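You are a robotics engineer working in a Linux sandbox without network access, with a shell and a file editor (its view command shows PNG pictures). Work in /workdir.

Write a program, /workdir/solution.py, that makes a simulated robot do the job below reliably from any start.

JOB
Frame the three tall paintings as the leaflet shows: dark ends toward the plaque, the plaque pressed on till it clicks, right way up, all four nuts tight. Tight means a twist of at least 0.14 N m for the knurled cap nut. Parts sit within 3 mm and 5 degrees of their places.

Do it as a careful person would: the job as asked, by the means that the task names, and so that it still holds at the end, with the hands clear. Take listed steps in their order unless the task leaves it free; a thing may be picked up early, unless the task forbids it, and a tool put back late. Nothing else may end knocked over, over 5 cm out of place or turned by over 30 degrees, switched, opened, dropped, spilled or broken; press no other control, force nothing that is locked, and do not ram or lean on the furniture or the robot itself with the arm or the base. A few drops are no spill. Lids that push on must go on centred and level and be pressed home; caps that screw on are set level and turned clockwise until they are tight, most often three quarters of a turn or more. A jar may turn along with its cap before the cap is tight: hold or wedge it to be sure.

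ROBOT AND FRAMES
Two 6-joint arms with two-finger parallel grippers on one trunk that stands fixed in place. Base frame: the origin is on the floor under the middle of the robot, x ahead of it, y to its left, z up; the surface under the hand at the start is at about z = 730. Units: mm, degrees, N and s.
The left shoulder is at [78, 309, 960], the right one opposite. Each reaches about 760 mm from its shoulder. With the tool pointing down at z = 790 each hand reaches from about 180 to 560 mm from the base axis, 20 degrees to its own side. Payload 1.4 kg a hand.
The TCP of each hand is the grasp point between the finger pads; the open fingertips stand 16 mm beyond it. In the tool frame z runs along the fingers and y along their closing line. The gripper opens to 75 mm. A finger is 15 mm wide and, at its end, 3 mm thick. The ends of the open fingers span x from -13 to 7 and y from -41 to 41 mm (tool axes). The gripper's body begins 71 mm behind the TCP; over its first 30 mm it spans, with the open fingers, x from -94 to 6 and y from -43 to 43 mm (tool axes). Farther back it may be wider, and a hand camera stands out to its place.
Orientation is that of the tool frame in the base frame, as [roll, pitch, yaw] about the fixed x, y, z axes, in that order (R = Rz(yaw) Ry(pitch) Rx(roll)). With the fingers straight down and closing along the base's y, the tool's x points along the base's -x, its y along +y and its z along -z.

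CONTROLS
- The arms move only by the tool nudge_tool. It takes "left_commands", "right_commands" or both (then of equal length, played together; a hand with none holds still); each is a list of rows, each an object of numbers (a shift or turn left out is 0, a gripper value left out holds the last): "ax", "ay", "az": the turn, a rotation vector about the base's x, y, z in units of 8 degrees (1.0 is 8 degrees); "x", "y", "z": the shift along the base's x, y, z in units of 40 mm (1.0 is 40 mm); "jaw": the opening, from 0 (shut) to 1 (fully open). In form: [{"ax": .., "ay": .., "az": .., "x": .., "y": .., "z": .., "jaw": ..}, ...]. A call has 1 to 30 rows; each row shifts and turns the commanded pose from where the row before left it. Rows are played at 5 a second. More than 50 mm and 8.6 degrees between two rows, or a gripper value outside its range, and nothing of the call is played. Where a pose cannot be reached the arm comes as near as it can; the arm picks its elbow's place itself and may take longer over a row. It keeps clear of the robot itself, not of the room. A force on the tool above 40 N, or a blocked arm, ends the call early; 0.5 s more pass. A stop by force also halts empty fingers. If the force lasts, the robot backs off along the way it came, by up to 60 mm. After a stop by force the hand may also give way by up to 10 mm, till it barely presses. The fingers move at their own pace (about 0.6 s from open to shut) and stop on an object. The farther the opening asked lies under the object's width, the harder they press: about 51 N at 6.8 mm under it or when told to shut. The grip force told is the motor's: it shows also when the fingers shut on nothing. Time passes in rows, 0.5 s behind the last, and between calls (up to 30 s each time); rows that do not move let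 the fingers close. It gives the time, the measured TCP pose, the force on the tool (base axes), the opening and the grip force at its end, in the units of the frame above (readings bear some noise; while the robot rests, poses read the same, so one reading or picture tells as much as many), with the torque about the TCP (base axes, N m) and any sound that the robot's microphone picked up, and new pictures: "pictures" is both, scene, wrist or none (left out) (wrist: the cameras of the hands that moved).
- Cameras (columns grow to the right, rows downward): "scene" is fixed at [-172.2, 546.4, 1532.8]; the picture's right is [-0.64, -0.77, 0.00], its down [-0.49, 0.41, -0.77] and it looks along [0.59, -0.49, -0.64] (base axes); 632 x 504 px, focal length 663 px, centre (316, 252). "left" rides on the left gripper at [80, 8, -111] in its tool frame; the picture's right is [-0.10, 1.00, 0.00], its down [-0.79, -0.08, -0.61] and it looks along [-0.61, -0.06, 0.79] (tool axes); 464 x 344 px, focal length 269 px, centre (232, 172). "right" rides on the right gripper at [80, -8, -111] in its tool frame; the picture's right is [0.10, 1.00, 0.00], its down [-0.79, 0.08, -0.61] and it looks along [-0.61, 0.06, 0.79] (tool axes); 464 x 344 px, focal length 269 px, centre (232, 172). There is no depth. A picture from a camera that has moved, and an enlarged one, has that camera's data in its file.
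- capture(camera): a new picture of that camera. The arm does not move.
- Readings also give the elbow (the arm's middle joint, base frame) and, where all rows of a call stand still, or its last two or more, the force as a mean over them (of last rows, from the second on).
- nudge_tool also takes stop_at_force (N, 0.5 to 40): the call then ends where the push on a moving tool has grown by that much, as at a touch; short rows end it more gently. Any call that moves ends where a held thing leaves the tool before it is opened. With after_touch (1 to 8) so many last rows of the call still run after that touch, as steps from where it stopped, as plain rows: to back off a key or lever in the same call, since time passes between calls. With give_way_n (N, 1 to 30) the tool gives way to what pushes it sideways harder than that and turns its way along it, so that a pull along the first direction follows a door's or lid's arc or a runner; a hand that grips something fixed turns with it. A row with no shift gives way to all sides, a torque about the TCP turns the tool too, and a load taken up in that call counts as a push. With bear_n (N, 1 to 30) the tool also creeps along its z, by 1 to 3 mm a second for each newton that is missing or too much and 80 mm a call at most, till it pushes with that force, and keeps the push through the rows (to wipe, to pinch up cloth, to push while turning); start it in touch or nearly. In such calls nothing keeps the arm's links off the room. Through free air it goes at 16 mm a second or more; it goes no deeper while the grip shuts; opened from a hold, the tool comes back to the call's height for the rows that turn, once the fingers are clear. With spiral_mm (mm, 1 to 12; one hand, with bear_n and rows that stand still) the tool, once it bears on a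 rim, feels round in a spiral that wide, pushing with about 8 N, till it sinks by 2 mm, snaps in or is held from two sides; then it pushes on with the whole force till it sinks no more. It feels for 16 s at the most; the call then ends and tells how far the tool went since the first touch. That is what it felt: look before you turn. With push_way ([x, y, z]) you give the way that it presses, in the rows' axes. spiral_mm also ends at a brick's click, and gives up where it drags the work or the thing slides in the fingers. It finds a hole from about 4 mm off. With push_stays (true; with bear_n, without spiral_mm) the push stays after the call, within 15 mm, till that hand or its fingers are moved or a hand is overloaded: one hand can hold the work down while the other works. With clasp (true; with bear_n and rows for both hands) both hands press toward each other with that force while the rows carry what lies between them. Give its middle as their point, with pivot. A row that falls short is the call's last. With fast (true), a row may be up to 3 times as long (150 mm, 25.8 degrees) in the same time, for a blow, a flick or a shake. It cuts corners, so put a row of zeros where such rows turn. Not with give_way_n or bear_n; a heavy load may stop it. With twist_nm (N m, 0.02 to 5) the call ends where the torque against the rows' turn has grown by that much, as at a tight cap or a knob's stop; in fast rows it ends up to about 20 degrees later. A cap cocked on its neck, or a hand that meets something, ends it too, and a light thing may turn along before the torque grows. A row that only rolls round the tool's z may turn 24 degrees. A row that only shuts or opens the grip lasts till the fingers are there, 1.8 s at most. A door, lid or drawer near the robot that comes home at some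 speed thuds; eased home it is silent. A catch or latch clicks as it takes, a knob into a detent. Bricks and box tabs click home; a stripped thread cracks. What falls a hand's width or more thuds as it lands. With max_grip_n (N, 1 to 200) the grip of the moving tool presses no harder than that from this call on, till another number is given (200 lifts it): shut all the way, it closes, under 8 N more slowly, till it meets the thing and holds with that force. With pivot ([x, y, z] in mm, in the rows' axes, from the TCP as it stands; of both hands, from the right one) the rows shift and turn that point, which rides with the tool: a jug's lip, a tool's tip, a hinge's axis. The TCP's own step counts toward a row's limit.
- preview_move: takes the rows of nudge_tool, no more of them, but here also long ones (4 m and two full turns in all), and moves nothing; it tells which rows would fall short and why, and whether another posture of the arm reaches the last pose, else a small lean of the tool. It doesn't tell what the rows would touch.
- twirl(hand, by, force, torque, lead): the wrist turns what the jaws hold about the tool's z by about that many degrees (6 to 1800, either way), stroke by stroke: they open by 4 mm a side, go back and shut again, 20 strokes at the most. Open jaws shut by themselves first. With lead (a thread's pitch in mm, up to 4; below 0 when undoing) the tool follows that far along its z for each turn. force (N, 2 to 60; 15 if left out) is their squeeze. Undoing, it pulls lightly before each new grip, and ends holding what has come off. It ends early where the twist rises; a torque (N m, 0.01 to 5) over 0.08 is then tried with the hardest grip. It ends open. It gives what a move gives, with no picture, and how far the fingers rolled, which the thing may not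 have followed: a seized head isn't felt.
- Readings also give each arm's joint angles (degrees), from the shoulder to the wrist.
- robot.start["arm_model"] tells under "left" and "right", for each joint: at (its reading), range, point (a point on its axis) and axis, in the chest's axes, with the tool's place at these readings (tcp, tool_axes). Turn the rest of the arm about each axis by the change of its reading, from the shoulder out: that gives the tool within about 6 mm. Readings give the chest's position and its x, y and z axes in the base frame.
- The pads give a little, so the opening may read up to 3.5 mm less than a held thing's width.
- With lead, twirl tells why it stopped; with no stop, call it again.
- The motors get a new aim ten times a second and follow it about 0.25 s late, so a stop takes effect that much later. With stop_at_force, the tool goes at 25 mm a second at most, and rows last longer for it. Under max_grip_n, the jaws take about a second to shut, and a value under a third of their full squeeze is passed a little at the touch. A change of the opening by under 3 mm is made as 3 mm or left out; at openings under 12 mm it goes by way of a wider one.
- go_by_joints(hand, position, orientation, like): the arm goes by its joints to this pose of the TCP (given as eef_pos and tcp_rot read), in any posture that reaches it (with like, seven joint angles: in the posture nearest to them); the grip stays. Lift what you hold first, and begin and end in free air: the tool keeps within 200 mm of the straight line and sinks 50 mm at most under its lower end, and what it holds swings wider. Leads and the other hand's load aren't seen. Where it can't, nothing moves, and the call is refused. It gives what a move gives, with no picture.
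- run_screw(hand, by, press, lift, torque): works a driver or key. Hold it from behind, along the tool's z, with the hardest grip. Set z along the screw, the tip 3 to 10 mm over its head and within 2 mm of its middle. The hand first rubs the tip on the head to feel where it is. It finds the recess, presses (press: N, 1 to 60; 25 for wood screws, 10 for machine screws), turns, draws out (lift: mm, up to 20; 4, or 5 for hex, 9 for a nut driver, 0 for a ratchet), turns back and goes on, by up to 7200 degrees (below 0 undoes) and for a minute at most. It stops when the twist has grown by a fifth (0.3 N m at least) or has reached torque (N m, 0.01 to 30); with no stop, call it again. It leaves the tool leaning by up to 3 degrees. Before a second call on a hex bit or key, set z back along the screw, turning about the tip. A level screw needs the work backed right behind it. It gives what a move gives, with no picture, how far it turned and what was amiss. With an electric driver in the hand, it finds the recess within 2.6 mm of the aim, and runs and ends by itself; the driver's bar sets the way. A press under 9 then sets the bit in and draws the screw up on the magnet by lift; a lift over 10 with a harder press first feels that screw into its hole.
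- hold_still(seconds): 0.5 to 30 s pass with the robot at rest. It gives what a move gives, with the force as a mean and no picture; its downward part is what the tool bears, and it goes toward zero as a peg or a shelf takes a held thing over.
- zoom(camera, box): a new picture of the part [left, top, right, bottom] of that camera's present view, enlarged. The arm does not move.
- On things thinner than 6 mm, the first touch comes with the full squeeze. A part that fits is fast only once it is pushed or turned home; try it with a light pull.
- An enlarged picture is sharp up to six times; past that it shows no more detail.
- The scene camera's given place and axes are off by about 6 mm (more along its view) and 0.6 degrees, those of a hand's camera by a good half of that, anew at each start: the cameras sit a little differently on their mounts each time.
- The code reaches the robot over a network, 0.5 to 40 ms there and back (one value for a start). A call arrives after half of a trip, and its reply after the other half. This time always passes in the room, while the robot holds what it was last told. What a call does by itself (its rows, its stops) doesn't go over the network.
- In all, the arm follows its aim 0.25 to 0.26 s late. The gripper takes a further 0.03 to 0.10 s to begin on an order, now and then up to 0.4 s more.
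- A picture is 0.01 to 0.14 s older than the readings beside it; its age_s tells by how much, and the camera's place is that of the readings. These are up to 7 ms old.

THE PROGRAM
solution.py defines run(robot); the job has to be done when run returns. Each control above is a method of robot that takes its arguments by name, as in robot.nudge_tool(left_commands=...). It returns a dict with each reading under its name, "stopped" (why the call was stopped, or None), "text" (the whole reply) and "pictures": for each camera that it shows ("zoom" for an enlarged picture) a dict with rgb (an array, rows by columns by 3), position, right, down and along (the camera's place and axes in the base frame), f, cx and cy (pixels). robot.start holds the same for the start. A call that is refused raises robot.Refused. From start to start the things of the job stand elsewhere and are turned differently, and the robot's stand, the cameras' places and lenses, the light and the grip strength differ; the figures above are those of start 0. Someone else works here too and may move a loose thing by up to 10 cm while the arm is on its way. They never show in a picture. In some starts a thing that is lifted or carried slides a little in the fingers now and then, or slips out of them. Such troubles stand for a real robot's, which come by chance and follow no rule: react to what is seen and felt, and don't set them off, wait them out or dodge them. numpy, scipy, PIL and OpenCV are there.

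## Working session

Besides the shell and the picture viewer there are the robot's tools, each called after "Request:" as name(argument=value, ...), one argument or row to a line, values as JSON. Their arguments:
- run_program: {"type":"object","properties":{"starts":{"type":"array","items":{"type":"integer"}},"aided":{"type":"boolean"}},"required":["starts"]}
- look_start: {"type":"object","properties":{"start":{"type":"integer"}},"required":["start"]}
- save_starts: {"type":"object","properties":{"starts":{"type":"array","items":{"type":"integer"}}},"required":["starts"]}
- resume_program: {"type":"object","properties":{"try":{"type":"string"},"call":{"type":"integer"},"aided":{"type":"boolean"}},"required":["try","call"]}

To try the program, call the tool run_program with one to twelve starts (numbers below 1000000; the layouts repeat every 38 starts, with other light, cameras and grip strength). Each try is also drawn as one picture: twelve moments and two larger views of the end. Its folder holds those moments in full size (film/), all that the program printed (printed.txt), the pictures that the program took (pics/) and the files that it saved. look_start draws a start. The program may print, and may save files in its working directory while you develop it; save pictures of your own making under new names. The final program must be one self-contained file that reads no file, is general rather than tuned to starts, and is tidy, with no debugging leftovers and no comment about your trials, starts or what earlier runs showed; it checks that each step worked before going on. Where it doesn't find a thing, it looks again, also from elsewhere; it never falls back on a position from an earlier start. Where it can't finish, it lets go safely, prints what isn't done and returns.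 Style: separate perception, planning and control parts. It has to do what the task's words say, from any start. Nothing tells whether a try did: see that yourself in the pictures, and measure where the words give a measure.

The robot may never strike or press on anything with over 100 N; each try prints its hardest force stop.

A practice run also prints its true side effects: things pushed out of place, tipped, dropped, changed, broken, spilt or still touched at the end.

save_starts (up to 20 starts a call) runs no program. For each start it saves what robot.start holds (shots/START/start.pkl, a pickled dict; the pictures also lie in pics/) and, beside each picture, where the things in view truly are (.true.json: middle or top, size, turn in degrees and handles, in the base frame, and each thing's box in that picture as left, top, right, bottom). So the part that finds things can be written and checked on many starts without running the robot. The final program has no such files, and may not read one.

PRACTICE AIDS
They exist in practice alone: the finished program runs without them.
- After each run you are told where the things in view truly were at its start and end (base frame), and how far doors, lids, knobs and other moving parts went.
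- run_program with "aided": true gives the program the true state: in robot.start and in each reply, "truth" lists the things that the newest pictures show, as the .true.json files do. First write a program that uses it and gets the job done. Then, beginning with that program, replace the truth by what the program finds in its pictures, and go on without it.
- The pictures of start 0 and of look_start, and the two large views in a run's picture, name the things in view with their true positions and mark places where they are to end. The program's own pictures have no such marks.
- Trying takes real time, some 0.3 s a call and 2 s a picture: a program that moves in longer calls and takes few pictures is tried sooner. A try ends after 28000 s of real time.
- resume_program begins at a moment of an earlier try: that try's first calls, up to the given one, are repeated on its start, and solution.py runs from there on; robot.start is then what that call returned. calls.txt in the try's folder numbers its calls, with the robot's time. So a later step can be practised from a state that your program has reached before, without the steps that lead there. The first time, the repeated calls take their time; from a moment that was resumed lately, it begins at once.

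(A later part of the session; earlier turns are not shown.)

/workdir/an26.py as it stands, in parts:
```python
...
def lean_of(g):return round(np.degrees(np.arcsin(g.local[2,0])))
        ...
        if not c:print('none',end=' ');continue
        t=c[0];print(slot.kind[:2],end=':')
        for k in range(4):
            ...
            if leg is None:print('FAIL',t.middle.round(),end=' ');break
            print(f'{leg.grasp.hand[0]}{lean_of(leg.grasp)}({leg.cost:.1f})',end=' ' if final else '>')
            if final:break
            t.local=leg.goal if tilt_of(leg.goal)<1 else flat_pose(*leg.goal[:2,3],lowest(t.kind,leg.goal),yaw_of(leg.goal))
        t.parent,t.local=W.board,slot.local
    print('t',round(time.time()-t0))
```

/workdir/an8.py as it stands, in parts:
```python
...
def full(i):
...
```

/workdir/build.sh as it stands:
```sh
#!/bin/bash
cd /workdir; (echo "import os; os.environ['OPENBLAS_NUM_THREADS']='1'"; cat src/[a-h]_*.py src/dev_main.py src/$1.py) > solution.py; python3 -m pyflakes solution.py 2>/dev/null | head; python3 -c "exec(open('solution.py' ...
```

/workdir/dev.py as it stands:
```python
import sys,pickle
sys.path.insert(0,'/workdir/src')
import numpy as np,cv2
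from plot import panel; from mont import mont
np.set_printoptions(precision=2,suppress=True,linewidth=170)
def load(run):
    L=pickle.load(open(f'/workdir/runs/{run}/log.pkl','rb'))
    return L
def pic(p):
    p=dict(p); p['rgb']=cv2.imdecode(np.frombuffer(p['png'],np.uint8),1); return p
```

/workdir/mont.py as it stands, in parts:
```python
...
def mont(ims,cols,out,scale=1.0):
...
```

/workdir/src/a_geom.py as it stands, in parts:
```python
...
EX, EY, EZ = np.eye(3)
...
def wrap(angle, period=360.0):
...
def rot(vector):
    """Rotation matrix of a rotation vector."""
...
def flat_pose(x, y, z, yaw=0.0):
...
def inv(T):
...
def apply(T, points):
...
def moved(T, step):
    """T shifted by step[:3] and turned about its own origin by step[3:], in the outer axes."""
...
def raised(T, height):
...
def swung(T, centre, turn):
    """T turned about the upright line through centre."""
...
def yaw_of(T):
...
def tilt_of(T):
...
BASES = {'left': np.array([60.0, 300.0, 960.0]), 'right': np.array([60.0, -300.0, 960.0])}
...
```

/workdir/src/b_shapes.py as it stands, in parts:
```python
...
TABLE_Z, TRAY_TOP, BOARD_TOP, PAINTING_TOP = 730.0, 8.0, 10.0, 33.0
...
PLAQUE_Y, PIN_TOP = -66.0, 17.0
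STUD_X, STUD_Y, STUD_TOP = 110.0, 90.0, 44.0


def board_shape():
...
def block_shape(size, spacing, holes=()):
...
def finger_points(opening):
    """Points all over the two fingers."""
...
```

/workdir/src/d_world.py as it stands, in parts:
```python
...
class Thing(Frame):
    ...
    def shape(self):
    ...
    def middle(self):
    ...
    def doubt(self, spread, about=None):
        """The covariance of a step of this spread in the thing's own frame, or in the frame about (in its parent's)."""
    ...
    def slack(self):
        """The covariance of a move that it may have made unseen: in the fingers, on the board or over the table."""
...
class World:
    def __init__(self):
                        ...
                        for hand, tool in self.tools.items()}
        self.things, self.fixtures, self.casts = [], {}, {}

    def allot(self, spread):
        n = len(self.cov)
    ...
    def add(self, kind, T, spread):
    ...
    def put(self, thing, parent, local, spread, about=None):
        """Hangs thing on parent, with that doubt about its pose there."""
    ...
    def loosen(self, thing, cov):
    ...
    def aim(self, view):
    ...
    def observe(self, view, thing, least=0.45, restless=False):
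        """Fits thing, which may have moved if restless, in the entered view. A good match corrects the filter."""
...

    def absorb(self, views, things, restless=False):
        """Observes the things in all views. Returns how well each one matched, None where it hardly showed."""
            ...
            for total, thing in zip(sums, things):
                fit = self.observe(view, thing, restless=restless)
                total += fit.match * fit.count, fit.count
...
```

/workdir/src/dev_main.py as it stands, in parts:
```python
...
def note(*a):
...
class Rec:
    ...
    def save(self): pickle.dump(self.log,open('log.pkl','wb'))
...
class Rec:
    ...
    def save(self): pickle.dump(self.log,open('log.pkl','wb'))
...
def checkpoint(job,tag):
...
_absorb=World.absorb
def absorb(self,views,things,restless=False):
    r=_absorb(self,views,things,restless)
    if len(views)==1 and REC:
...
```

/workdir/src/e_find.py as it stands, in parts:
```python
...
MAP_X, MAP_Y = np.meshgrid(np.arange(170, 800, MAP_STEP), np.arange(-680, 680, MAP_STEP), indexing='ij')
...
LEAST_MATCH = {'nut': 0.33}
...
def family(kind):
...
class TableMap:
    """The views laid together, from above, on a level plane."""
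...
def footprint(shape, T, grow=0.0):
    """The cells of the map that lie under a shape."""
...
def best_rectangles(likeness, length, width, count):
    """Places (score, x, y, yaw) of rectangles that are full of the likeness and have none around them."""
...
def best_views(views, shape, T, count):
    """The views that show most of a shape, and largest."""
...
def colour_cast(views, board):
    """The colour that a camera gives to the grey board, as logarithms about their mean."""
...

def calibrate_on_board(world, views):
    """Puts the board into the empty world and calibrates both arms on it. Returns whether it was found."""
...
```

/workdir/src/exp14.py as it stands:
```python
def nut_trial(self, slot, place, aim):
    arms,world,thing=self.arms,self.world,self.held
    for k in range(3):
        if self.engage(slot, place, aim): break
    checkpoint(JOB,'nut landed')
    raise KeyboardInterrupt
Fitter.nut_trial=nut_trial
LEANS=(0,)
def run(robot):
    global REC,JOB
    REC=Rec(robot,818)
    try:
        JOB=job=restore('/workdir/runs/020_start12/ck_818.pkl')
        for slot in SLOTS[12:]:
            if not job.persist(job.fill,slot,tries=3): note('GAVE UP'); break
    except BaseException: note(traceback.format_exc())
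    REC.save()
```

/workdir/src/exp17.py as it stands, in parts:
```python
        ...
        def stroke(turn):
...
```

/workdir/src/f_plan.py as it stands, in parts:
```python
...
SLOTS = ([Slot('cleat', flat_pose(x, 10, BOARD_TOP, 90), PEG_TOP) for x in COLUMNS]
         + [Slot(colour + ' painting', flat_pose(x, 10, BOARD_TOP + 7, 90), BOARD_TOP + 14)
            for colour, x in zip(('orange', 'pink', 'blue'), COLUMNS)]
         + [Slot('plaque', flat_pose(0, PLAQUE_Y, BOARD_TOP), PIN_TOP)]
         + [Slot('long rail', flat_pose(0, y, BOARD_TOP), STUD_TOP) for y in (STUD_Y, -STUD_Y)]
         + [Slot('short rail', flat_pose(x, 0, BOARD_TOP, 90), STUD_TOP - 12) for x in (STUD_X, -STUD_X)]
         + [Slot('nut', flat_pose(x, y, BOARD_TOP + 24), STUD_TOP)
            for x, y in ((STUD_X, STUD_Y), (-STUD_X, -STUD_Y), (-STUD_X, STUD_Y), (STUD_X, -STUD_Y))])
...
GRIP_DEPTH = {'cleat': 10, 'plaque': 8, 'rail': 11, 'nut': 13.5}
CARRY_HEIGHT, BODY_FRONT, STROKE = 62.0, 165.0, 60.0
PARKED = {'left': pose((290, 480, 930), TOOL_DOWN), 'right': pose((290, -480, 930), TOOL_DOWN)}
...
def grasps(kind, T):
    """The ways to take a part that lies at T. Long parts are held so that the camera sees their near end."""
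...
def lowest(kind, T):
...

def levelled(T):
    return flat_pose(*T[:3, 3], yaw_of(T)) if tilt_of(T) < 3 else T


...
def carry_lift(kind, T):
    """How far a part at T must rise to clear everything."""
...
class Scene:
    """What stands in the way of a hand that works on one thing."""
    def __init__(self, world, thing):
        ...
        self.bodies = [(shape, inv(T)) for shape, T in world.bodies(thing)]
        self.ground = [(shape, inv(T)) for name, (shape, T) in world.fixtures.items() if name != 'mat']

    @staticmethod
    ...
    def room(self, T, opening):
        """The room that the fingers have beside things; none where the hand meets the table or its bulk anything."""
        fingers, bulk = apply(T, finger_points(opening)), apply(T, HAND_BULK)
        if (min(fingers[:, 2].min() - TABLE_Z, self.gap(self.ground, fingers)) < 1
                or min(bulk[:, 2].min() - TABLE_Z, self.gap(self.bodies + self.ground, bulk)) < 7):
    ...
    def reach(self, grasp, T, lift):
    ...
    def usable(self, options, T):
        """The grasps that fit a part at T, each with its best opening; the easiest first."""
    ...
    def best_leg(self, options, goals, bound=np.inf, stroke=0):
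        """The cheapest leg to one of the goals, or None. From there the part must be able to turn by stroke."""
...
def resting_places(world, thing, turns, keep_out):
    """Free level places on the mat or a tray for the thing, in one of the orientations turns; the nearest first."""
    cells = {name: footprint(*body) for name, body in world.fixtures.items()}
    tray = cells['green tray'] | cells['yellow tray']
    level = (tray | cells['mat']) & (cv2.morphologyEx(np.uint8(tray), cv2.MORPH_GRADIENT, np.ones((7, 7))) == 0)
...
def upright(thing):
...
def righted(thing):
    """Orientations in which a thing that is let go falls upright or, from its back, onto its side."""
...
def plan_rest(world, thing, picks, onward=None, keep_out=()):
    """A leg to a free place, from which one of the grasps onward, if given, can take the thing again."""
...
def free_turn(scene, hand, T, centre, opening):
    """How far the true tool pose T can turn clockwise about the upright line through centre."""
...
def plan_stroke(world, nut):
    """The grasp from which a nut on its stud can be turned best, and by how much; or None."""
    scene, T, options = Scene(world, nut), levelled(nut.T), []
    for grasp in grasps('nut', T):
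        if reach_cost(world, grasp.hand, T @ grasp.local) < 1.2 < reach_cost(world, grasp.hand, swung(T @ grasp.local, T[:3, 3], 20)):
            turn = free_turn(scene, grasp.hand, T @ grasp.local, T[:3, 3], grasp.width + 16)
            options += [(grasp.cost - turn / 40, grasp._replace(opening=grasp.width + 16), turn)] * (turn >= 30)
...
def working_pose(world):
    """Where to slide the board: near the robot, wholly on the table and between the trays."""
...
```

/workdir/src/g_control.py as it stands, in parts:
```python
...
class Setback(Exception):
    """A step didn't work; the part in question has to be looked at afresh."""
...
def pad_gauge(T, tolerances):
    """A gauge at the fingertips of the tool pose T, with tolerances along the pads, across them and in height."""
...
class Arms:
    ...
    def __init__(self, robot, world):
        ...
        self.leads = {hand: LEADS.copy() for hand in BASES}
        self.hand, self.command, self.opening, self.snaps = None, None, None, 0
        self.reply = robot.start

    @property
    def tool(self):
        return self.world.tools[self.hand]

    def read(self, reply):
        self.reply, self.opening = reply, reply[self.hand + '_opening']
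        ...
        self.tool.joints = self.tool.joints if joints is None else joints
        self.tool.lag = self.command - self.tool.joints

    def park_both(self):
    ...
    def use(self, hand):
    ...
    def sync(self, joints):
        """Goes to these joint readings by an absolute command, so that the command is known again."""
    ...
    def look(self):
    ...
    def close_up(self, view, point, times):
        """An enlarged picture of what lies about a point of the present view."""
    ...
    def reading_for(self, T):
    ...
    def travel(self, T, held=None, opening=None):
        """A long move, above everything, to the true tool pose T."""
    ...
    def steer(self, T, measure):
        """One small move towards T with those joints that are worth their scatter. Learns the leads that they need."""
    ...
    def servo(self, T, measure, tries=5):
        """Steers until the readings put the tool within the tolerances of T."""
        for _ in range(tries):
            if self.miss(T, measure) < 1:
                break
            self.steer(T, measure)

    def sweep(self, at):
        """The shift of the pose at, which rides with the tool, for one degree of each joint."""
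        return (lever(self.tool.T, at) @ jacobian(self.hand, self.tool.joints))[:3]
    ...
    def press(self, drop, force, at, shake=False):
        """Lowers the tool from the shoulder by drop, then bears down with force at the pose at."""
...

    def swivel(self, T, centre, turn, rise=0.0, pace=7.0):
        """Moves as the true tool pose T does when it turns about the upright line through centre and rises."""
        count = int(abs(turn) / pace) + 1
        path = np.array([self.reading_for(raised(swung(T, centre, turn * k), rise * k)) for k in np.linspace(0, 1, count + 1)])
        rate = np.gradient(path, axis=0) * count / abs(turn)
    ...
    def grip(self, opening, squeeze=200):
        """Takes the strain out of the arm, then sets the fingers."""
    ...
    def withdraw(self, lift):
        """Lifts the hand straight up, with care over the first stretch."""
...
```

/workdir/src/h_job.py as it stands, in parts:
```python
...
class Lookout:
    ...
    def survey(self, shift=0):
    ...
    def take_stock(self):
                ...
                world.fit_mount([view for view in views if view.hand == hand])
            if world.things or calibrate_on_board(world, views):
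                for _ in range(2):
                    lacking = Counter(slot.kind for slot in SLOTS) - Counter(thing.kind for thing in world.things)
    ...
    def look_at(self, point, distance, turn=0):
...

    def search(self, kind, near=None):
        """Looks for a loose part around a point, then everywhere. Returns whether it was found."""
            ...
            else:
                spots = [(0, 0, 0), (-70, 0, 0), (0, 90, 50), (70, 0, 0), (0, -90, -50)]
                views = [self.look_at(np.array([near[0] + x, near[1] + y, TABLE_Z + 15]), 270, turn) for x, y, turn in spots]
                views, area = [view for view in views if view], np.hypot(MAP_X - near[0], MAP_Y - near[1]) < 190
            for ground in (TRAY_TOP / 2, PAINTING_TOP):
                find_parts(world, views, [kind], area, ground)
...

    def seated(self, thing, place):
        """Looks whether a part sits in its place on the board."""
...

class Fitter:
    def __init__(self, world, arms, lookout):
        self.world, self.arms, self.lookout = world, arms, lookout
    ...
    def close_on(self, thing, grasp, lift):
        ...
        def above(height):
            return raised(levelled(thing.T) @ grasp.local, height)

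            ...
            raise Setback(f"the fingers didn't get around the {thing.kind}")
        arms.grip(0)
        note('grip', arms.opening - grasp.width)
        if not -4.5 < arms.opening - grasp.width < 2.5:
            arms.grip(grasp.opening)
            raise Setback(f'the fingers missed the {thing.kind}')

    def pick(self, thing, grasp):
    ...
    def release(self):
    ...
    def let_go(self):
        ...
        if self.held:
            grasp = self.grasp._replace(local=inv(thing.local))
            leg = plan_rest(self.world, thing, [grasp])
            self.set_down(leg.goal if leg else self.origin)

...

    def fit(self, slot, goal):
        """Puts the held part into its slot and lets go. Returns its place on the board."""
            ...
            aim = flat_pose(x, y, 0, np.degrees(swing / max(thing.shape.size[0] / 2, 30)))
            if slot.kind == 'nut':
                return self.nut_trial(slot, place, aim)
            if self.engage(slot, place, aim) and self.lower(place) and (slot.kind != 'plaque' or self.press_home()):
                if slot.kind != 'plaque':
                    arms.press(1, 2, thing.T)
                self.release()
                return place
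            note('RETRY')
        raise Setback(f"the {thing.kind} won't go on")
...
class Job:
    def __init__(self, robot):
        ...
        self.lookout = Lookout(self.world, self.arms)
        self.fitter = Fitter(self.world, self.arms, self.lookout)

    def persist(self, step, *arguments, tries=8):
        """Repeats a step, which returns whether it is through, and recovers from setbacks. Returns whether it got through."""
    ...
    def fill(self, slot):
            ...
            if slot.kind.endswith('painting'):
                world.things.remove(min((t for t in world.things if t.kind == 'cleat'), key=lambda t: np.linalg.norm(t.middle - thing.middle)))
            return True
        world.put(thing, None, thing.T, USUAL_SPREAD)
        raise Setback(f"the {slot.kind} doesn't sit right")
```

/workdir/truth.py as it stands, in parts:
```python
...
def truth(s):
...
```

```bash
cd /workdir && python3 - <<'E'
def sub(p,*pairs):
    s=open(p).read()
    for a,b in zip(pairs[::2],pairs[1::2]):
        assert s.count(a)>=1,(p,a)
        s=s.replace(a,b)
    open(p,'w').write(s)
open('ed.py','w').write('''def sub(p,*pairs):
    p='/workdir/src/'+p;s=open(p).read()
    for a,b in zip(pairs[::2],pairs[1::2]):
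        assert s.count(a)>=1,(p,a)
        s=s.replace(a,b)
    open(p,'w').write(s)
def between(p,a,b,new):
    p='/workdir/src/'+p;s=open(p).read();i=s.index(a);j=s.index(b,i+1) if b else len(s)
    open(p,'w').write(s[:i]+new+s[j:])
''')
from ed import *
sub('f_plan.py',"flat_pose(0, PLAQUE_Y, BOARD_TOP), PIN_TOP)","flat_pose(0, PLAQUE_Y, BOARD_TOP), PIN_TOP - 2)",
 "flat_pose(x, y, BOARD_TOP + 24), STUD_TOP)","flat_pose(x, y, BOARD_TOP + 24.8), STUD_TOP)",
 "STROKE = 62.0, 165.0, 60.0","STROKE = 62.0, 165.0, 40.0",
'''def levelled(T):
    return flat_pose(*T[:3, 3], yaw_of(T)) if tilt_of(T) < 3 else T
''','''def levelled(thing):
    """A thing's pose, without a tilt that is too small to be sure of."""
    T = thing.T
    return flat_pose(*T[:3, 3], yaw_of(T)) if tilt_of(T) < (8 if thing.kind == 'nut' else 3) else T
''',"levelled(nut.T)","levelled(nut)","grasp.width + 16","grasp.width + 20")
sub('g_control.py',"        self.tool.lag = self.command - self.tool.joints\n","        self.tool.lag, self.twist = self.command - self.tool.joints, reply[self.hand + '_moment'][2]\n",
 "self.hand, self.command, self.opening, self.snaps = None, None, None, 0","self.hand, self.command, self.opening, self.twist, self.snaps = None, None, None, 0.0, 0",
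 "rise=0.0, pace=7.0):","rise=0.0):","count = int(abs(turn) / pace) + 1\n        path = np.array([self.reading_for(raised(swung","count = int(abs(turn) / 7.6) + 1\n        path = np.array([self.reading_for(raised(swung")
sub('d_world.py',"        self.things, self.fixtures, self.casts = [], {}, {}\n","        self.things, self.fixtures, self.casts = [], {}, {}\n        self.board = self.add('board', flat_pose(0, 0, 0), np.ones(6))\n",
'''    @property
    def board(self):
        return self.things[0]

''','')
between('e_find.py','def calibrate_on_board',None,'''def fit_board(world, views, T):
    """Puts the board near T and calibrates the arms on it. Returns how well it matches the views."""
    world.put(world.board, None, T, (12, 12, 0.15, 0.05, 0.05, 5))
    views = best_views([world.aim(view) for view in views], world.board.shape, T, 12)
    return world.absorb(views, [world.board], least=0.5)[0] or 0


def find_board(world, views):
    """Finds the board, with whatever sits on it. Returns whether it was found."""
    table = TableMap([world.aim(view) for view in views], BOARD_TOP, world.casts)
    names = {family(thing.kind) for thing in world.things if thing is world.board or thing.parent is world.board}
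    likeness, trials = np.max([table.likeness(name) for name in names], axis=0), [(0, None)]
    for _, x, y, yaw in best_rectangles(likeness, *world.board.shape.size[:2], 2):
        for turn in (0, 180, 90, 270):
            T = flat_pose(x, y, TABLE_Z, yaw + turn)
            if len(names) == 1 or abs(wrap(yaw + turn - yaw_of(world.board.T))) < 60:
                trials.append((fit_board(copy.deepcopy(world), views, T), T))
        if max(match for match, _ in trials) > 0.6:
            break
    match, T = max(trials, key=lambda trial: trial[0])
    return match > 0.55 and fit_board(world, views, T) > 0.55
''')
sub('d_world.py',"def absorb(self, views, things, restless=False):","def absorb(self, views, things, **options):","self.observe(view, thing, restless=restless)","self.observe(view, thing, **options)")
sub('dev_main.py',"def absorb(self,views,things,restless=False):\n    r=_absorb(self,views,things,restless)","def absorb(self,views,things,**o):\n    r=_absorb(self,views,things,**o)")
sub('h_job.py','''            if world.things or calibrate_on_board(world, views):
''','''            if world.casts or find_board(world, views):
                for hand in BASES:
                    world.casts[hand] = colour_cast([world.aim(view) for view in views if view.hand == hand], world.board)
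''',"levelled(thing.T)","levelled(thing)",
'''    def search(self, kind, near=None):''','''    def look_around(self, point):
        spots = [(0, 0, 0), (-70, 0, 0), (0, 90, 50), (70, 0, 0), (0, -90, -50)]
        views = [self.look_at(np.array([point[0] + x, point[1] + y, TABLE_Z + 15]), 270, turn) for x, y, turn in spots]
        return [view for view in views if view]

    def keep_board(self):
        """Makes sure of the board's place, and searches for it if it has been moved."""
        board = self.world.board
        view = self.look_at(board.middle, 290)
        if view and (self.watch(board, view=view)[0] or 0) > 0.55:
            return
        note('board lost')
        if not (find_board(self.world, self.look_around(board.middle)) or find_board(self.world, self.survey())):
            raise Setback("the board can't be found")

    def search(self, kind, near=None):''',
'''                spots = [(0, 0, 0), (-70, 0, 0), (0, 90, 50), (70, 0, 0), (0, -90, -50)]
                views = [self.look_at(np.array([near[0] + x, near[1] + y, TABLE_Z + 15]), 270, turn) for x, y, turn in spots]
                views, area = [view for view in views if view], np.hypot(MAP_X - near[0], MAP_Y - near[1]) < 190
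''','''                views, area = self.look_around(near), np.hypot(MAP_X - near[0], MAP_Y - near[1]) < 190
''',
'''    def seated(self, thing, place):''','''    def nut_height(self, nut):
        """How high a nut that the hand hovers over stands above its seat."""
        view = self.arms.look()
        self.world.loosen(nut, nut.doubt((0.1, 0.1, 0.5, 0.3, 0.3, 0)))
        self.world.loosen(self.world.board, self.world.board.slack() * 0.02)
        matches = self.watch(nut, view=view) + self.world.absorb([self.arms.close_up(view, nut.middle, 3)], [nut])
        if max(match or 0 for match in matches) < LEAST_MATCH['nut']:
            raise Setback("the nut isn't seen on its stud")
        return nut.local[2, 3] - NUT_SEAT

    def seated(self, thing, place):''',
'''            grasp = self.grasp._replace(local=inv(thing.local))
            leg = plan_rest(self.world, thing, [grasp])
''','''            grasps_now = [self.grasp._replace(local=inv(thing.local))]
            leg = (upright(thing) and Scene(self.world, thing).best_leg(grasps_now, [self.origin])
                   or plan_rest(self.world, thing, grasps_now))
''',
'''    def fit(self, slot, goal):''','''    def stroke(self, nut, turn, limit=None):
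        """Turns the gripped nut clockwise; given a limit, in short steps until that twist is held. Returns the twists."""
        arms, T, centre = self.arms, self.arms.tool.T, nut.T[:3, 3]
        step, twists = turn / (turn // 15 if limit else 1), []
        for done in np.arange(0, turn - 1, step):
            arms.swivel(raised(swung(T, centre, -done), -done * PITCH / 360), centre, -step, -step * PITCH / 360)
            twists.append(arms.twist)
            if limit and np.sum(np.array(twists) > limit) == 3:
                break
        return np.array(twists)

    def tighten(self, nut):
        """Screws a nut down, stroke by stroke, until it resists. The grip slips well before the thread could strip."""
        arms, plan = self.arms, plan_stroke(self.world, nut)
        if plan is None:
            raise Setback("a nut can't be reached for turning")
        grasp, turn = plan
        note('strokes', grasp.hand, turn, round(np.degrees(np.arcsin(grasp.local[2, 0]))))

        def above(height):
            return raised(levelled(nut) @ grasp.local, height)

        arms.use(grasp.hand)
        arms.travel(above(25), opening=grasp.opening)
        heights, idle, recent = [], [0.1], int(np.ceil(540 / turn))
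        while len(heights) < 6 * recent:
            heights.append(self.lookout.nut_height(nut))
            stalled = len(heights) > recent and heights[-1 - recent] - heights[-1] < 0.4
            if stalled and heights[-1] > 1.5:
                raise Setback("a nut doesn't run down its stud")
            arms.servo(above(1.5), pad_gauge(above(0), (1.5, 2, 1.5)))
            self.pinch(nut, grasp, TURNING_GRIP * (1.4 if stalled else 1))
            limit = np.median(idle) + TIGHT_TWIST if heights[-1] < 1.5 else None
            twists = self.stroke(nut, turn, limit)
            note('stroke', heights[-1], twists, arms.opening, yaw_of(self.world.board.T))
            arms.grip(grasp.opening)
            if limit and np.sum(twists > limit) >= 2:
                arms.withdraw(30)
                return True
            idle += [] if limit else list(twists)
            arms.steer(raised(arms.tool.T, 6), pad_gauge(arms.tool.T, (2, 2, 3)))
            arms.swivel(swung(above(7), nut.middle, -turn), nut.middle, turn)
            arms.sync(arms.command)
        raise Setback("a nut doesn't get tight")

    def drive_home(self, place):
        """Takes a part that has gone on the rest of its way, or a nut onto its thread. Returns whether that worked."""
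        arms, thing = self.arms, self.held
        if thing.kind == 'nut':
            turn = free_turn(Scene(self.world, thing), arms.hand, arms.tool.T, thing.middle, arms.opening + 2)
            self.stroke(thing, max(turn, 20))
            return True
        if not self.lower(place):
            return False
        if thing.kind == 'plaque':
            return self.press_home()
        arms.press(1, 2, thing.T)
        return True

    def fit(self, slot, goal):''',
'''            if slot.kind == 'nut':
                return self.nut_trial(slot, place, aim)
            if self.engage(slot, place, aim) and self.lower(place) and (slot.kind != 'plaque' or self.press_home()):
                if slot.kind != 'plaque':
                    arms.press(1, 2, thing.T)
                self.release()
                return place
''','''            if self.engage(slot, place, aim) and self.drive_home(place):
                self.release()
                return raised(place, THREAD_LENGTH) if slot.kind == 'nut' else place
''',
'''        arms.grip(0)
        note('grip', arms.opening - grasp.width)
        if not -4.5 < arms.opening - grasp.width < 2.5:
            arms.grip(grasp.opening)
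            raise Setback(f'the fingers missed the {thing.kind}')
''','''        self.pinch(thing, grasp)

    def pinch(self, thing, grasp, squeeze=200):
        self.arms.grip(0, squeeze)
        if not -4.5 < self.arms.opening - grasp.width < 2.5:
            note('grip', self.arms.opening - grasp.width)
            self.arms.grip(grasp.opening)
            raise Setback(f'the fingers missed the {thing.kind}')
''',
'''class Fitter:
''','''# The squeeze (N) with which nuts are turned, and the twist (N m) beyond that of free turning that shows them tight.
TURNING_GRIP, TIGHT_TWIST = 36.0, 0.18


class Fitter:
''',
'''        for _ in range(tries):
            try:
                self.fitter.let_go()
                if step(*arguments):
                    return True
            except Setback as setback:
''','''        unsure = False
        for _ in range(tries):
            try:
                if unsure:
                    self.fitter.let_go()
                    self.lookout.keep_board()
                    unsure = False
                if step(*arguments):
                    return True
            except Setback as setback:
                unsure = True
''')
sub('h_job.py',"one step","one step") if 0 else None
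sub('b_shapes.py',"STUD_X, STUD_Y, STUD_TOP = 110.0, 90.0, 44.0\n","STUD_X, STUD_Y, STUD_TOP = 110.0, 90.0, 44.0\nNUT_SEAT, THREAD_LENGTH, PITCH = 34.8, 5.6, 1.0\n")
sub('f_plan.py',"BOARD_TOP + 24.8)","NUT_SEAT)")
sub('h_job.py','''cleat'), key=lambda t: np.linalg.norm(t.middle - thing.middle)))
            return True''','''cleat'), key=lambda t: np.linalg.norm(t.middle - thing.middle)))
            self.fitted.append(thing)
            return True''',"        self.fitter = Fitter(self.world, self.arms, self.lookout)\n","        self.fitter = Fitter(self.world, self.arms, self.lookout)\n        self.fitted = []\n")
E
cat > src/exp13.py <<'E'
def run(robot):
    global REC,JOB
    REC=Rec(robot)
    try:
        JOB=job=Job(REC); job.arms.park_both(); note('stock',job.lookout.take_stock(),len(job.world.things)); checkpoint(job,'stock')
        job.persist(job.bring_board_near); checkpoint(job,'slid')
        for slot in SLOTS:
            if not job.persist(job.fill,slot,tries=7): note('GAVE UP'); break
            checkpoint(job,slot.kind); REC.save()
            if slot.kind=='nut':
                if not job.persist(job.fitter.tighten,job.fitted[-1],tries=3): note('GAVE UP'); break
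                checkpoint(job,'tight')
        else: note('ALL DONE')
        job.arms.travel(PARKED[job.arms.hand])
    except BaseException: note(traceback.format_exc())
    REC.save()
E
./build.sh exp13; cat an21.py; sed -i 's/^LEANS.*//' src/exp14.py
```

```text
from devp import *
import sys
ALL=['cleat']*3+['orange painting','pink painting','blue painting','plaque']+['long rail','short rail']*2+['nut']*4
for s in [int(a) for a in sys.argv[1:]] or SET:
    V=survey(s);W=World();TT=true_things(s);t0=time.time()
    for h in BASES:W.fit_mount([v for v in V if v.hand==h])
    ok=calibrate_on_board(W,V);t1=time.time()
    if not ok:print(s,'NO BOARD');continue
    find_parts(W,V,ALL);find_fixtures(W,V);t2=time.time()
    print(s,len(W.things),'t',round(t1-t0),round(t2-t1),end=' ');E=[]
    c=lambda k,T:apply(T,[0,0,SHAPES[k].size[2]/2]);pairs=[]
    for k,T,tilt in TT:
        m=[t for t in W.things if t.kind==k and np.linalg.norm(t.middle-c(k,T))<25]
        if not m:print('MISSING',k,c(k,T).round(),tilt,end='; ');continue
        pairs.append((k,T,tilt,min(m,key=lambda t:np.linalg.norm(t.middle-c(k,T)))))
    A=np.array([p[3].middle for p in pairs]);B=np.array([c(*p[:2]) for p in pairs]);M=cv2.estimateAffinePartial2D(A[:,:2].copy(),B[:,:2].copy(),method=cv2.LMEDS)[0]
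    A[:,:2]=A[:,:2]@M[:,:2].T+M[:,2];g=np.degrees(np.arctan2(M[1,0],M[0,0]))
    for (k,T,tilt,m),e in zip(pairs,A-B):
        dy=wrap(yaw_of(m.T)+g-yaw_of(T),360 if k=='board' or 'paint' in k else 180)*(k!='nut');dt=tilt_of(m.T)-tilt
        if k=='board':e[2]=0
        if abs(dy)>2 or abs(dt)>(5 if k!='nut' else 12) or np.abs(e).max()>4:print('BAD',k,c(k,T).round(),e.round(),round(dy),round(tilt_of(m.T)),tilt,end='; ')
    print('std',np.std(A-B,0).round(1),[sorted(sh.size[:2].round().astype(int).tolist()) for sh,T in list(W.fixtures.values())[:3]])
    pickle.dump(W,open(f'/tmp/F{s}.pkl','wb'))
```

```bash
cd /workdir && python3 - <<'E'
s=open('an21.py').read()
s=s.replace("ok=calibrate_on_board(W,V);","ok=find_board(W,V);W.casts={h:colour_cast([W.aim(v) for v in V if v.hand==h],W.board) for h in BASES};")
open('an21.py','w').write(s)
s=open('an26.py').read()
s=s.replace("        t.parent,t.local=W.board,slot.local\n","        t.parent,t.local=W.board,slot.local\n        if slot.kind=='nut':\n            p=plan_stroke(W,t);print('S',p and (p[0].hand[0],lean_of(p[0]),p[1]),end=' ')\n")
s=s.replace("        t=c[0];print","        g=W.board.T@slot.local;t=min(c,key=lambda t:np.linalg.norm(t.middle-g[:3,3]));print")
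s=s.replace("""print(f'{leg.grasp.hand[0]}{lean_of(leg.grasp)}({leg.cost:.1f})',end=' ' if final else '>')""","""print(f'{leg.grasp.hand[0]}{lean_of(leg.grasp)}'+(f'({leg.cost:.0f})' if leg.cost>4 else ''),end=' ' if final else '>')""")
open('an26.py','w').write(s)
E
(python3 an21.py 0 1 2 9 14 17 > /tmp/a.txt; python3 an26.py 0 1 2 9 14 17 >>/tmp/a.txt) & (python3 an21.py 19 27 29 32 34 35 > /tmp/b.txt; python3 an26.py 19 27 29 32 34 35 >> /tmp/b.txt); wait; cat /tmp/a.txt /tmp/b.txt
```

```text
0 16 t 4 17 BAD nut [284. 129. 739.] [ 1. -1.  0.] 0 35 90; std [0.5 0.3 0.8] [[312, 392], [248, 288], [266, 271]]
1 16 t 3 17 BAD nut [292. 206. 742.] [ 1.  1. -1.] 0 3 29; std [0.4 0.3 0.8] [[315, 394], [251, 290], [262, 271]]
2 16 t 3 18 std [0.5 0.4 1.1] [[316, 386], [251, 291], [260, 273]]
9 16 t 4 18 std [0.4 0.4 1. ] [[314, 381], [250, 292], [262, 271]]
14 16 t 3 18 MISSING nut [553. 155. 746.] 0; BAD short rail [371. 154. 739.] [ 2. 15. -5.] 0 91 90; std [0.9 3.7 1.5] [[318, 392], [250, 291], [261, 271]]
17 16 t 4 17 std [0.5 0.2 1.1] [[318, 390], [250, 292], [262, 273]]
0 board [ 431. -135.] -97 -> [ 385. -152.] -97 ('r', 0, 0.0) | cl:r0 cl:r0 cl:r0 or:r0 pi:r-8 bl:r-8 pl:r20(6) lo:l-32(4) lo:l0 sh:r-16 sh:l0 nu:FAIL [508.  34. 743.] S ('r', 0, 190) nu:FAIL [400.  67. 744.] S ('l', 0, 190) nu:FAIL [455.  63. 744.] S ('r', -8, 190) nu:l-32 S ('r', 0, 190) t 46
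1 board [408.  31.] -14 -> [385.  33.] -7 ('r', 0, 0.0) | cl:r0 cl:r-8 cl:r-16 or:r0 pi:r-8 bl:r-16 pl:r-8 lo:l0 lo:l0 sh:l-8 sh:l-8 nu:l-8 S ('l', -8, 190) nu:l-16 S ('l', 10, 180) nu:l-8 S ('l', 0, 190) nu:l-24 S ('r', -8, 190) t 6
2 board [569.  34.] 98 -> [429.  32.] 90 ('l', -16, 0.4) | cl:r0 cl:r-8 cl:r-16 or:r-16>r0 pi:r-16>r-8 bl:r-16>r-16 pl:r-16 lo:l0 lo:l-8 sh:l0 sh:l-8 nu:l0 S ('l', 0, 190) nu:l-32 S ('r', -8, 190) nu:l0 S ('l', -8, 190) nu:l-24 S ('l', -8, 190) t 7
9 board [ 478. -116.] 175 -> [ 388. -125.] 180 ('r', -8, 0.0) | cl:r0 cl:r0 cl:r0 or:r-8>r0 pi:r-8>r0 bl:r-8>r-8 pl:r0 lo:l-8>r-8 lo:l0>l0 sh:l0 sh:l-32 nu:r0 S ('r', 0, 190) nu:l-24 S ('r', -8, 190) nu:l-24>r-8 S ('r', 0, 190) nu:l-8 S ('r', 0, 190) t 11
14 board [551. -37.] -87 -> [435. -33.] -87 ('r', -16, 0.4) | cl:r-16 cl:r-8 cl:r0 or:r-16 pi:r-16 bl:r-16 pl:r0 lo:l-16 lo:l0 sh:FAIL [370. 171. 734.] sh:l-8 nu:FAIL [443. 163. 743.] S ('r', -8, 190) nu:FAIL [495. 181. 744.] S ('l', -8, 190) nu:FAIL [575. 256. 744.] S ('l', -8, 190) nu:FAIL [749. 489. 750.] S ('r', -8, 190) t 39
17 board [569.  34.] -88 -> [425.  33.] -90 ('l', -16, 0.6) | cl:r-24 cl:r-8 cl:r-8 or:r-16 pi:r-16 bl:r-16 pl:r-8 lo:l-8 lo:l0 sh:l-8 sh:l0 nu:l-32 S ('r', -8, 190) nu:l-8 S ('l', 0, 190) nu:l-8 S ('l', 0, 190) nu:l-24 S ('l', 0, 190) t 5
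19 16 t 3 17 std [0.4 0.3 0.5] [[313, 386], [250, 290], [263, 271]]
27 16 t 3 17 std [0.6 0.4 1. ] [[314, 376], [252, 292], [261, 271]]
29 16 t 3 19 BAD nut [279. 245. 739.] [2. 0. 0.] 0 2 90; std [0.6 0.2 0.8] [[314, 392], [252, 290], [259, 271]]
32 16 t 3 18 BAD nut [321. 338. 739.] [ 1. -0. -1.] 0 19 90; std [0.5 0.1 0.5] [[315, 379], [252, 290], [261, 271]]
34 16 t 4 21 std [0.5 0.3 1. ] [[318, 375], [251, 291], [261, 270]]
35 16 t 4 17 std [0.6 0.2 0.6] [[319, 380], [251, 290], [260, 272]]
19 board [ 378. -126.] 26 -> [ 385. -125.] 26 ('r', 0, 0.0) | cl:r0 cl:r0 cl:r0 or:r0 pi:r0 bl:r0 pl:r-8 lo:l0 lo:FAIL [368. 306. 747.] sh:r-8 sh:l-8 nu:FAIL [454.  68. 744.] S ('l', -8, 190) nu:r0 S ('r', 0, 190) nu:FAIL [227. 123. 740.] S ('l', -16, 100) nu:FAIL [410.  72. 744.] S ('r', 30, 30) t 42
27 board [515. -83.] -88 -> [386. -70.] -88 ('r', -8, 0.0) | cl:r0 cl:r0 cl:r0 or:r-8 pi:r-16 bl:r-8 pl:r0 lo:l-16 lo:l0 sh:l-32 sh:l-8 nu:l-24>r-24 S ('r', 0, 190) nu:l-8 S ('l', 0, 190) nu:l-8 S ('l', -8, 190) nu:l-16 S ('r', -8, 190) t 7
29 board [393.   8.] -169 -> [385.   4.] -180 ('l', 0, 0.0) | cl:r-8 cl:r0 cl:r0 or:r0>r-8 pi:r0>r0 bl:r-8>r0 pl:r-8 lo:l-8 lo:l0 sh:l0 sh:l-8 nu:l-8 S ('r', 0, 190) nu:l-8 S ('l', 0, 190) nu:l-32 S ('r', -8, 190) nu:FAIL [281. 250. 739.] S ('r', 0, 190) t 25
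32 board [507.  66.] 180 -> [396.  50.] 180 ('l', 0, 0.0) | cl:r-16 cl:r-8 cl:r0 or:r-8>r-16 pi:r-8>r-8 bl:r-16>r0 pl:r-16 lo:l0 lo:l-8 sh:l0 sh:l-8 nu:l0 S ('r', 0, 190) nu:l-8 S ('l', 0, 190) nu:l-24 S ('r', -8, 190) nu:l-16 S ('l', 0, 190) t 7
34 board [572. -71.] -86 -> [437. -70.] -86 ('r', -16, 0.4) | cl:r-8 cl:r-8 cl:r0 or:r-16 pi:r-24 bl:r-16 pl:r0 lo:l-24 lo:l0>l0 sh:FAIL [528. 176. 747.] sh:l0 nu:FAIL [543.  86. 742.] S ('r', -8, 190) nu:FAIL [397. 107. 743.] S ('l', 0, 190) nu:FAIL [505.  94. 743.] S ('l', -16, 180) nu:FAIL [612. 120. 743.] S ('r', 0, 190) t 45
35 board [539. -36.] -95 -> [439. -35.] -90 ('r', -8, 0.3) | cl:r-8 cl:r-8 cl:r0 or:r-16 pi:r-24 bl:r-16 pl:r0 lo:l-24 lo:l-8 sh:l0>l-24 sh:l-8 nu:r-32 S ('r', -8, 190) nu:l-8 S ('l', -8, 190) nu:l-16 S ('l', -16, 170) nu:l-24 S ('r', 0, 190) t 4
```

```bash
cd /workdir && python3 - <<'E'
from ed import *
sub('f_plan.py','''        self.ground = [(shape, inv(T)) for name, (shape, T) in world.fixtures.items() if name != 'mat']
''','''        # A part that seems sunk in what it stands on shows by how much heights are misjudged around it.
        height = lowest(thing.kind, thing.T) - TABLE_Z if thing else 0
        self.sunk = TRAY_TOP - height if 3 < height < TRAY_TOP else max(-height, 0)
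        self.ground = [(shape, inv(raised(T, -self.sunk))) for name, (shape, T) in world.fixtures.items() if name != 'mat']
''',"min(fingers[:, 2].min() - TABLE_Z, self.gap","min(fingers[:, 2].min() - TABLE_Z + self.sunk, self.gap")
E
(python3 an26.py 0 14 29 >/tmp/a.txt) & (python3 an26.py 19 34 > /tmp/b.txt); wait; cat /tmp/a.txt /tmp/b.txt | sed 's/cl:.*pl://'
```

```text
0 board [ 431. -135.] -97 -> [ 385. -152.] -97 ('r', 0, 0.0) | r20(6) lo:l-32(4) lo:l0 sh:r-16 sh:l0 nu:r-16 S ('r', 0, 190) nu:l0 S ('l', 0, 190) nu:r-16 S ('r', -8, 190) nu:r10 S ('r', 0, 190) t 7
14 board [551. -37.] -87 -> [435. -33.] -87 ('r', -16, 0.4) | r0 lo:l-16 lo:l0 sh:l0>l-32 sh:l-8 nu:r-32 S ('r', -8, 190) nu:l0 S ('l', -8, 190) nu:l-16 S ('l', -8, 190) nu:FAIL [749. 489. 750.] S ('r', -8, 190) t 14
29 board [393.   8.] -169 -> [385.   4.] -180 ('l', 0, 0.0) | r-8 lo:l-8 lo:l0 sh:l0 sh:l-8 nu:l0 S ('r', 0, 190) nu:l-8 S ('l', 0, 190) nu:l-32 S ('r', -8, 190) nu:FAIL [281. 250. 739.] S ('r', 0, 190) t 23
19 board [ 378. -126.] 26 -> [ 385. -125.] 26 ('r', 0, 0.0) | r-8 lo:l0 lo:FAIL [368. 306. 747.] sh:r-8 sh:l-8 nu:l-8 S ('l', -8, 190) nu:r0 S ('r', 0, 190) nu:FAIL [227. 123. 740.] S ('l', -16, 100) nu:r-32 S ('r', 30, 30) t 26
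34 board [572. -71.] -86 -> [437. -70.] -86 ('r', -16, 0.4) | r0 lo:l-24 lo:l0>l0 sh:FAIL [528. 176. 747.] sh:l0 nu:l-16>r-24 S ('r', -8, 190) nu:l0 S ('l', 0, 190) nu:l-16 S ('l', -16, 180) nu:l-32 S ('r', 0, 190) t 9
```

```bash
cd /workdir && cat > an35.py <<'E'
from devp import *
import sys
ims=[]
for s in [int(a) for a in sys.argv[1:]]:
    W=pickle.load(open(f'/tmp/F{s}.pkl','rb'));W.fixtures={k:(block_shape(sh.size,1000),T) for k,(sh,T) in W.fixtures.items()}
    im=np.full((MAP_X.shape+(3,)),255,np.uint8)
    for n,c in (('mat',(255,200,160)),('green tray',(160,220,160)),('yellow tray',(160,230,240)),('leaflet',(200,200,200))):im[footprint(*W.fixtures[n])]=c
    im[footprint(W.board.shape,W.board.T)]=(170,170,170);G=working_pose(W);im[footprint(W.board.shape,G)]=(90,90,90)
    for t in W.things[1:]:im[footprint(t.shape,t.T)]=(0,0,255) if tilt_of(t.T)>10 else (0,70,140)
    im=im[::-1,::-1].copy();cv2.putText(im,str(s),(5,18),0,.6,(0,0,0),2);ims.append(im)
mont(ims,2,'v/a.png',1)
E
python3 an35.py 19 34 29 14
```

```text
(no output)
```

View /workdir/v/a.png

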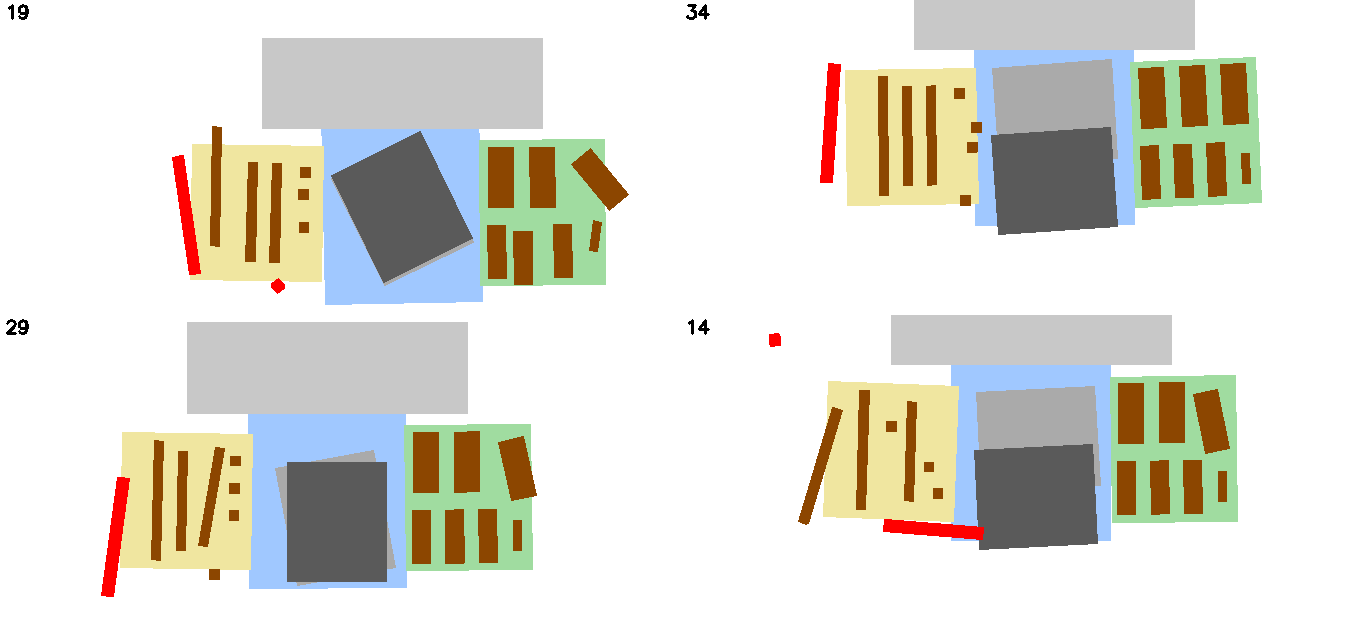

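```bash
cd /workdir && cat > an36.py <<'E'
from devp import *
np.set_printoptions(precision=1,suppress=True)
def lean_of(g):return round(np.degrees(np.arcsin(g.local[2,0])))
for s,at,k in ((19,(368,306),8),(19,(227,123),13),(34,(528,176),9),(29,(281,250),14)):
    W=pickle.load(open(f'/tmp/F{s}.pkl','rb'));W.fixtures={k:(block_shape(sh.size,1000),T) for k,(sh,T) in W.fixtures.items()};W.board.local=working_pose(W)
    t=min(W.things,key=lambda t:np.linalg.norm(t.middle[:2]-at));sc=Scene(W,t);G=grasps(t.kind,t.T);P=sc.usable(G,t.T);slot=SLOTS[k];goal=W.board.T@slot.local
    R=[g for g in G if sc.reach(g,t.T,carry_lift(t.kind,t.T))<np.inf]
    print(s,t.kind,t.middle,'tilt',round(tilt_of(t.T)),'low',lowest(t.kind,t.T)-730,len(G),len(R),len(P),[(g.hand[0],lean_of(g),round(g.cost,1)) for g in P[:6]])
    print('   rooms',[round(sc.room(t.T@g.local,g.width+5),1) for g in R[:12]],[round(apply(t.T@g.local,finger_points(g.width+5))[:,2].min()-730,1) for g in R[:12]])
    on=[(g.hand[0],lean_of(g),round(l.cost,1)) for g in grasps(t.kind,goal) for l in [sc.best_leg([g],[goal])] if l];print('   onward',on[:10])
    print('   places',len(resting_places(W,t,[rot(EZ*y)@R for R in righted(t) for y in range(0,360,30)],[])))
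E
python3 an36.py
```

```text
19 long rail [368.3 306.1 747.4] tilt 12 low -0.12391622344614461 64 9 9 [('l', 0, np.float64(0.3)), ('l', -8, np.float64(0.3)), ('l', 0, np.float64(0.9)), ('l', 10, np.float64(1.3)), ('l', 10, np.float64(1.9)), ('l', 20, np.float64(3.2))]
   rooms [np.float64(24.1), np.float64(24.1), np.float64(24.7), np.float64(25.2), np.float64(25.5), np.float64(22.4), np.float64(22.6), np.float64(22.8), np.float64(22.9)] [np.float64(17.3), np.float64(17.8), np.float64(17.3), np.float64(17.3), np.float64(17.3), np.float64(17.9), np.float64(17.9), np.float64(17.9), np.float64(18.0)]
   onward [('r', 0, np.float64(0.2)), ('r', -8, np.float64(0.2)), ('r', -16, np.float64(0.5)), ('r', -24, np.float64(1.2)), ('r', -32, np.float64(2.4)), ('r', 10, np.float64(1.1)), ('r', 20, np.float64(3.0)), ('r', 30, np.float64(6.2)), ('r', 0, np.float64(0.8)), ('r', -8, np.float64(0.8))]
   places 0
19 nut [226.9 123.  739.9] tilt 30 low -1.8201137365401792 288 0 0 []
   rooms [] []
   onward [('l', 0, np.float64(0.3)), ('r', 0, np.float64(0.6)), ('l', -8, np.float64(0.3)), ('r', -8, np.float64(1.0)), ('l', -16, np.float64(0.6)), ('r', 10, np.float64(1.3)), ('r', 20, np.float64(3.1)), ('r', 30, np.float64(6.0)), ('l', 10, np.float64(2.3)), ('r', 10, np.float64(1.2))]
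   places 1210
34 short rail [527.9 176.  747.5] tilt 1 low 5.164105615326662 64 11 11 [('l', 0, np.float64(0.3)), ('l', -8, np.float64(0.3)), ('l', -16, np.float64(0.6)), ('l', 0, np.float64(0.9)), ('l', -8, np.float64(0.9)), ('l', -16, np.float64(1.2))]
   rooms [np.float64(20.2), np.float64(20.2), np.float64(20.2), np.float64(18.8), np.float64(18.0), np.float64(20.2), np.float64(20.2), np.float64(20.2), np.float64(18.7), np.float64(18.0), np.float64(18.0)] [np.float64(18.1), np.float64(18.1), np.float64(18.1), np.float64(18.1), np.float64(18.1), np.float64(18.1), np.float64(18.1), np.float64(18.1), np.float64(18.1), np.float64(18.1), np.float64(18.1)]
   onward [('r', 0, np.float64(0.2)), ('r', -8, np.float64(0.2)), ('r', -16, np.float64(0.5)), ('r', -24, np.float64(1.1)), ('r', -32, np.float64(2.1)), ('r', 10, np.float64(1.1)), ('r', 20, np.float64(3.4)), ('r', 0, np.float64(0.8)), ('r', -8, np.float64(0.8)), ('r', -16, np.float64(1.1))]
   places 142
29 nut [280.5 250.3 739.2] tilt 2 low 0.8087851814136684 288 74 0 []
   rooms [0, 0, 0, 0, 0, 0, 0, 0, 0, 0, 0, 0] [np.float64(3.0), np.float64(3.0), np.float64(3.0), np.float64(3.0), np.float64(3.1), np.float64(3.3), np.float64(3.3), np.float64(3.3), np.float64(3.1), np.float64(3.1), np.float64(3.1), np.float64(3.1)]
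   onward [('r', 0, np.float64(0.3)), ('r', -8, np.float64(0.3)), ('r', -16, np.float64(0.6)), ('r', -24, np.float64(1.2)), ('r', -32, np.float64(2.2)), ('l', 30, np.float64(7.6)), ('r', 0, np.float64(0.3)), ('r', -8, np.float64(0.3)), ('r', -16, np.float64(0.6)), ('r', -24, np.float64(1.3))]
   places 1292
```

```bash
cd /workdir && python3 - <<'E'
from devp import *
for s in (0,1,2,9,14,19,29,32,34):
    W=pickle.load(open(f'/tmp/F{s}.pkl','rb'))
    print(s,[(t['name'][:6],t['size'],t['centre'][:2],t['yaw']) for t in truth(s) if t['name'] in('frame rail board','canvas board')],[(T[:2,3].round().tolist(),round(wrap(yaw_of(T),90),1)) for k,(sh,T) in W.fixtures.items() if 'tray' in k])
E
```

```text
0 [] [([430.0, -414.0], np.float64(0.0)), ([432.0, 159.0], np.float64(-4.1))]
1 [] [([431.0, -260.0], np.float64(0.6)), ([418.0, 338.0], np.float64(7.6))]
2 [] [([530.0, -251.0], np.float64(1.7)), ([529.0, 320.0], np.float64(1.5))]
9 [] [([464.0, -371.0], np.float64(-1.2)), ([475.0, 199.0], np.float64(-1.2))]
14 [] [([530.0, -309.0], np.float64(0.7)), ([526.0, 257.0], np.float64(-2.1))]
19 [] [([374.0, -407.0], np.float64(0.5)), ([373.0, 165.0], np.float64(-0.9))]
29 [] [([434.0, -258.0], np.float64(0.5)), ([427.0, 306.0], np.float64(-0.9))]
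32 [] [([475.0, -214.0], np.float64(0.0)), ([470.0, 353.0], np.float64(0.5))]
34 [] [([534.0, -353.0], np.float64(2.3)), ([525.0, 215.0], np.float64(1.0))]
```

```bash
cd /workdir && python3 - <<'E'
import json,glob,collections
c=collections.Counter()
for f in glob.glob('shots/*/pics/*.true.json')+glob.glob('pics/*.true.json')+glob.glob('start0/pics/*.true.json')+glob.glob('shots/*/*.true.json'):
    d=json.load(open(f));d=d if isinstance(d,list) else d.get('things',d)
    for t in d:
        c[t['name'],str(t.get('size'))]+=1
for k,v in sorted(c.items()):
    if v>3:print(k,v)
E
```

```text
('frame back board', '[238.0, 198.0, 44.0]') 114
('frame rail board', '[260.0, 270.0, 8.0]') 6
('knurled cap nut', '[19.0, 19.0, 16.0]') 456
('long frame rail', '[238.0, 18.0, 24.0]') 228
('mounting cleat', '[36.0, 106.0, 14.0]') 342
('short frame rail', '[198.0, 18.0, 24.0]') 228
('tall blue painting', '[50.0, 120.0, 16.0]') 114
('tall orange painting', '[50.0, 120.0, 16.0]') 114
('tall pink painting', '[50.0, 120.0, 16.0]') 114
('title plaque', '[60.0, 16.0, 14.0]') 108
```

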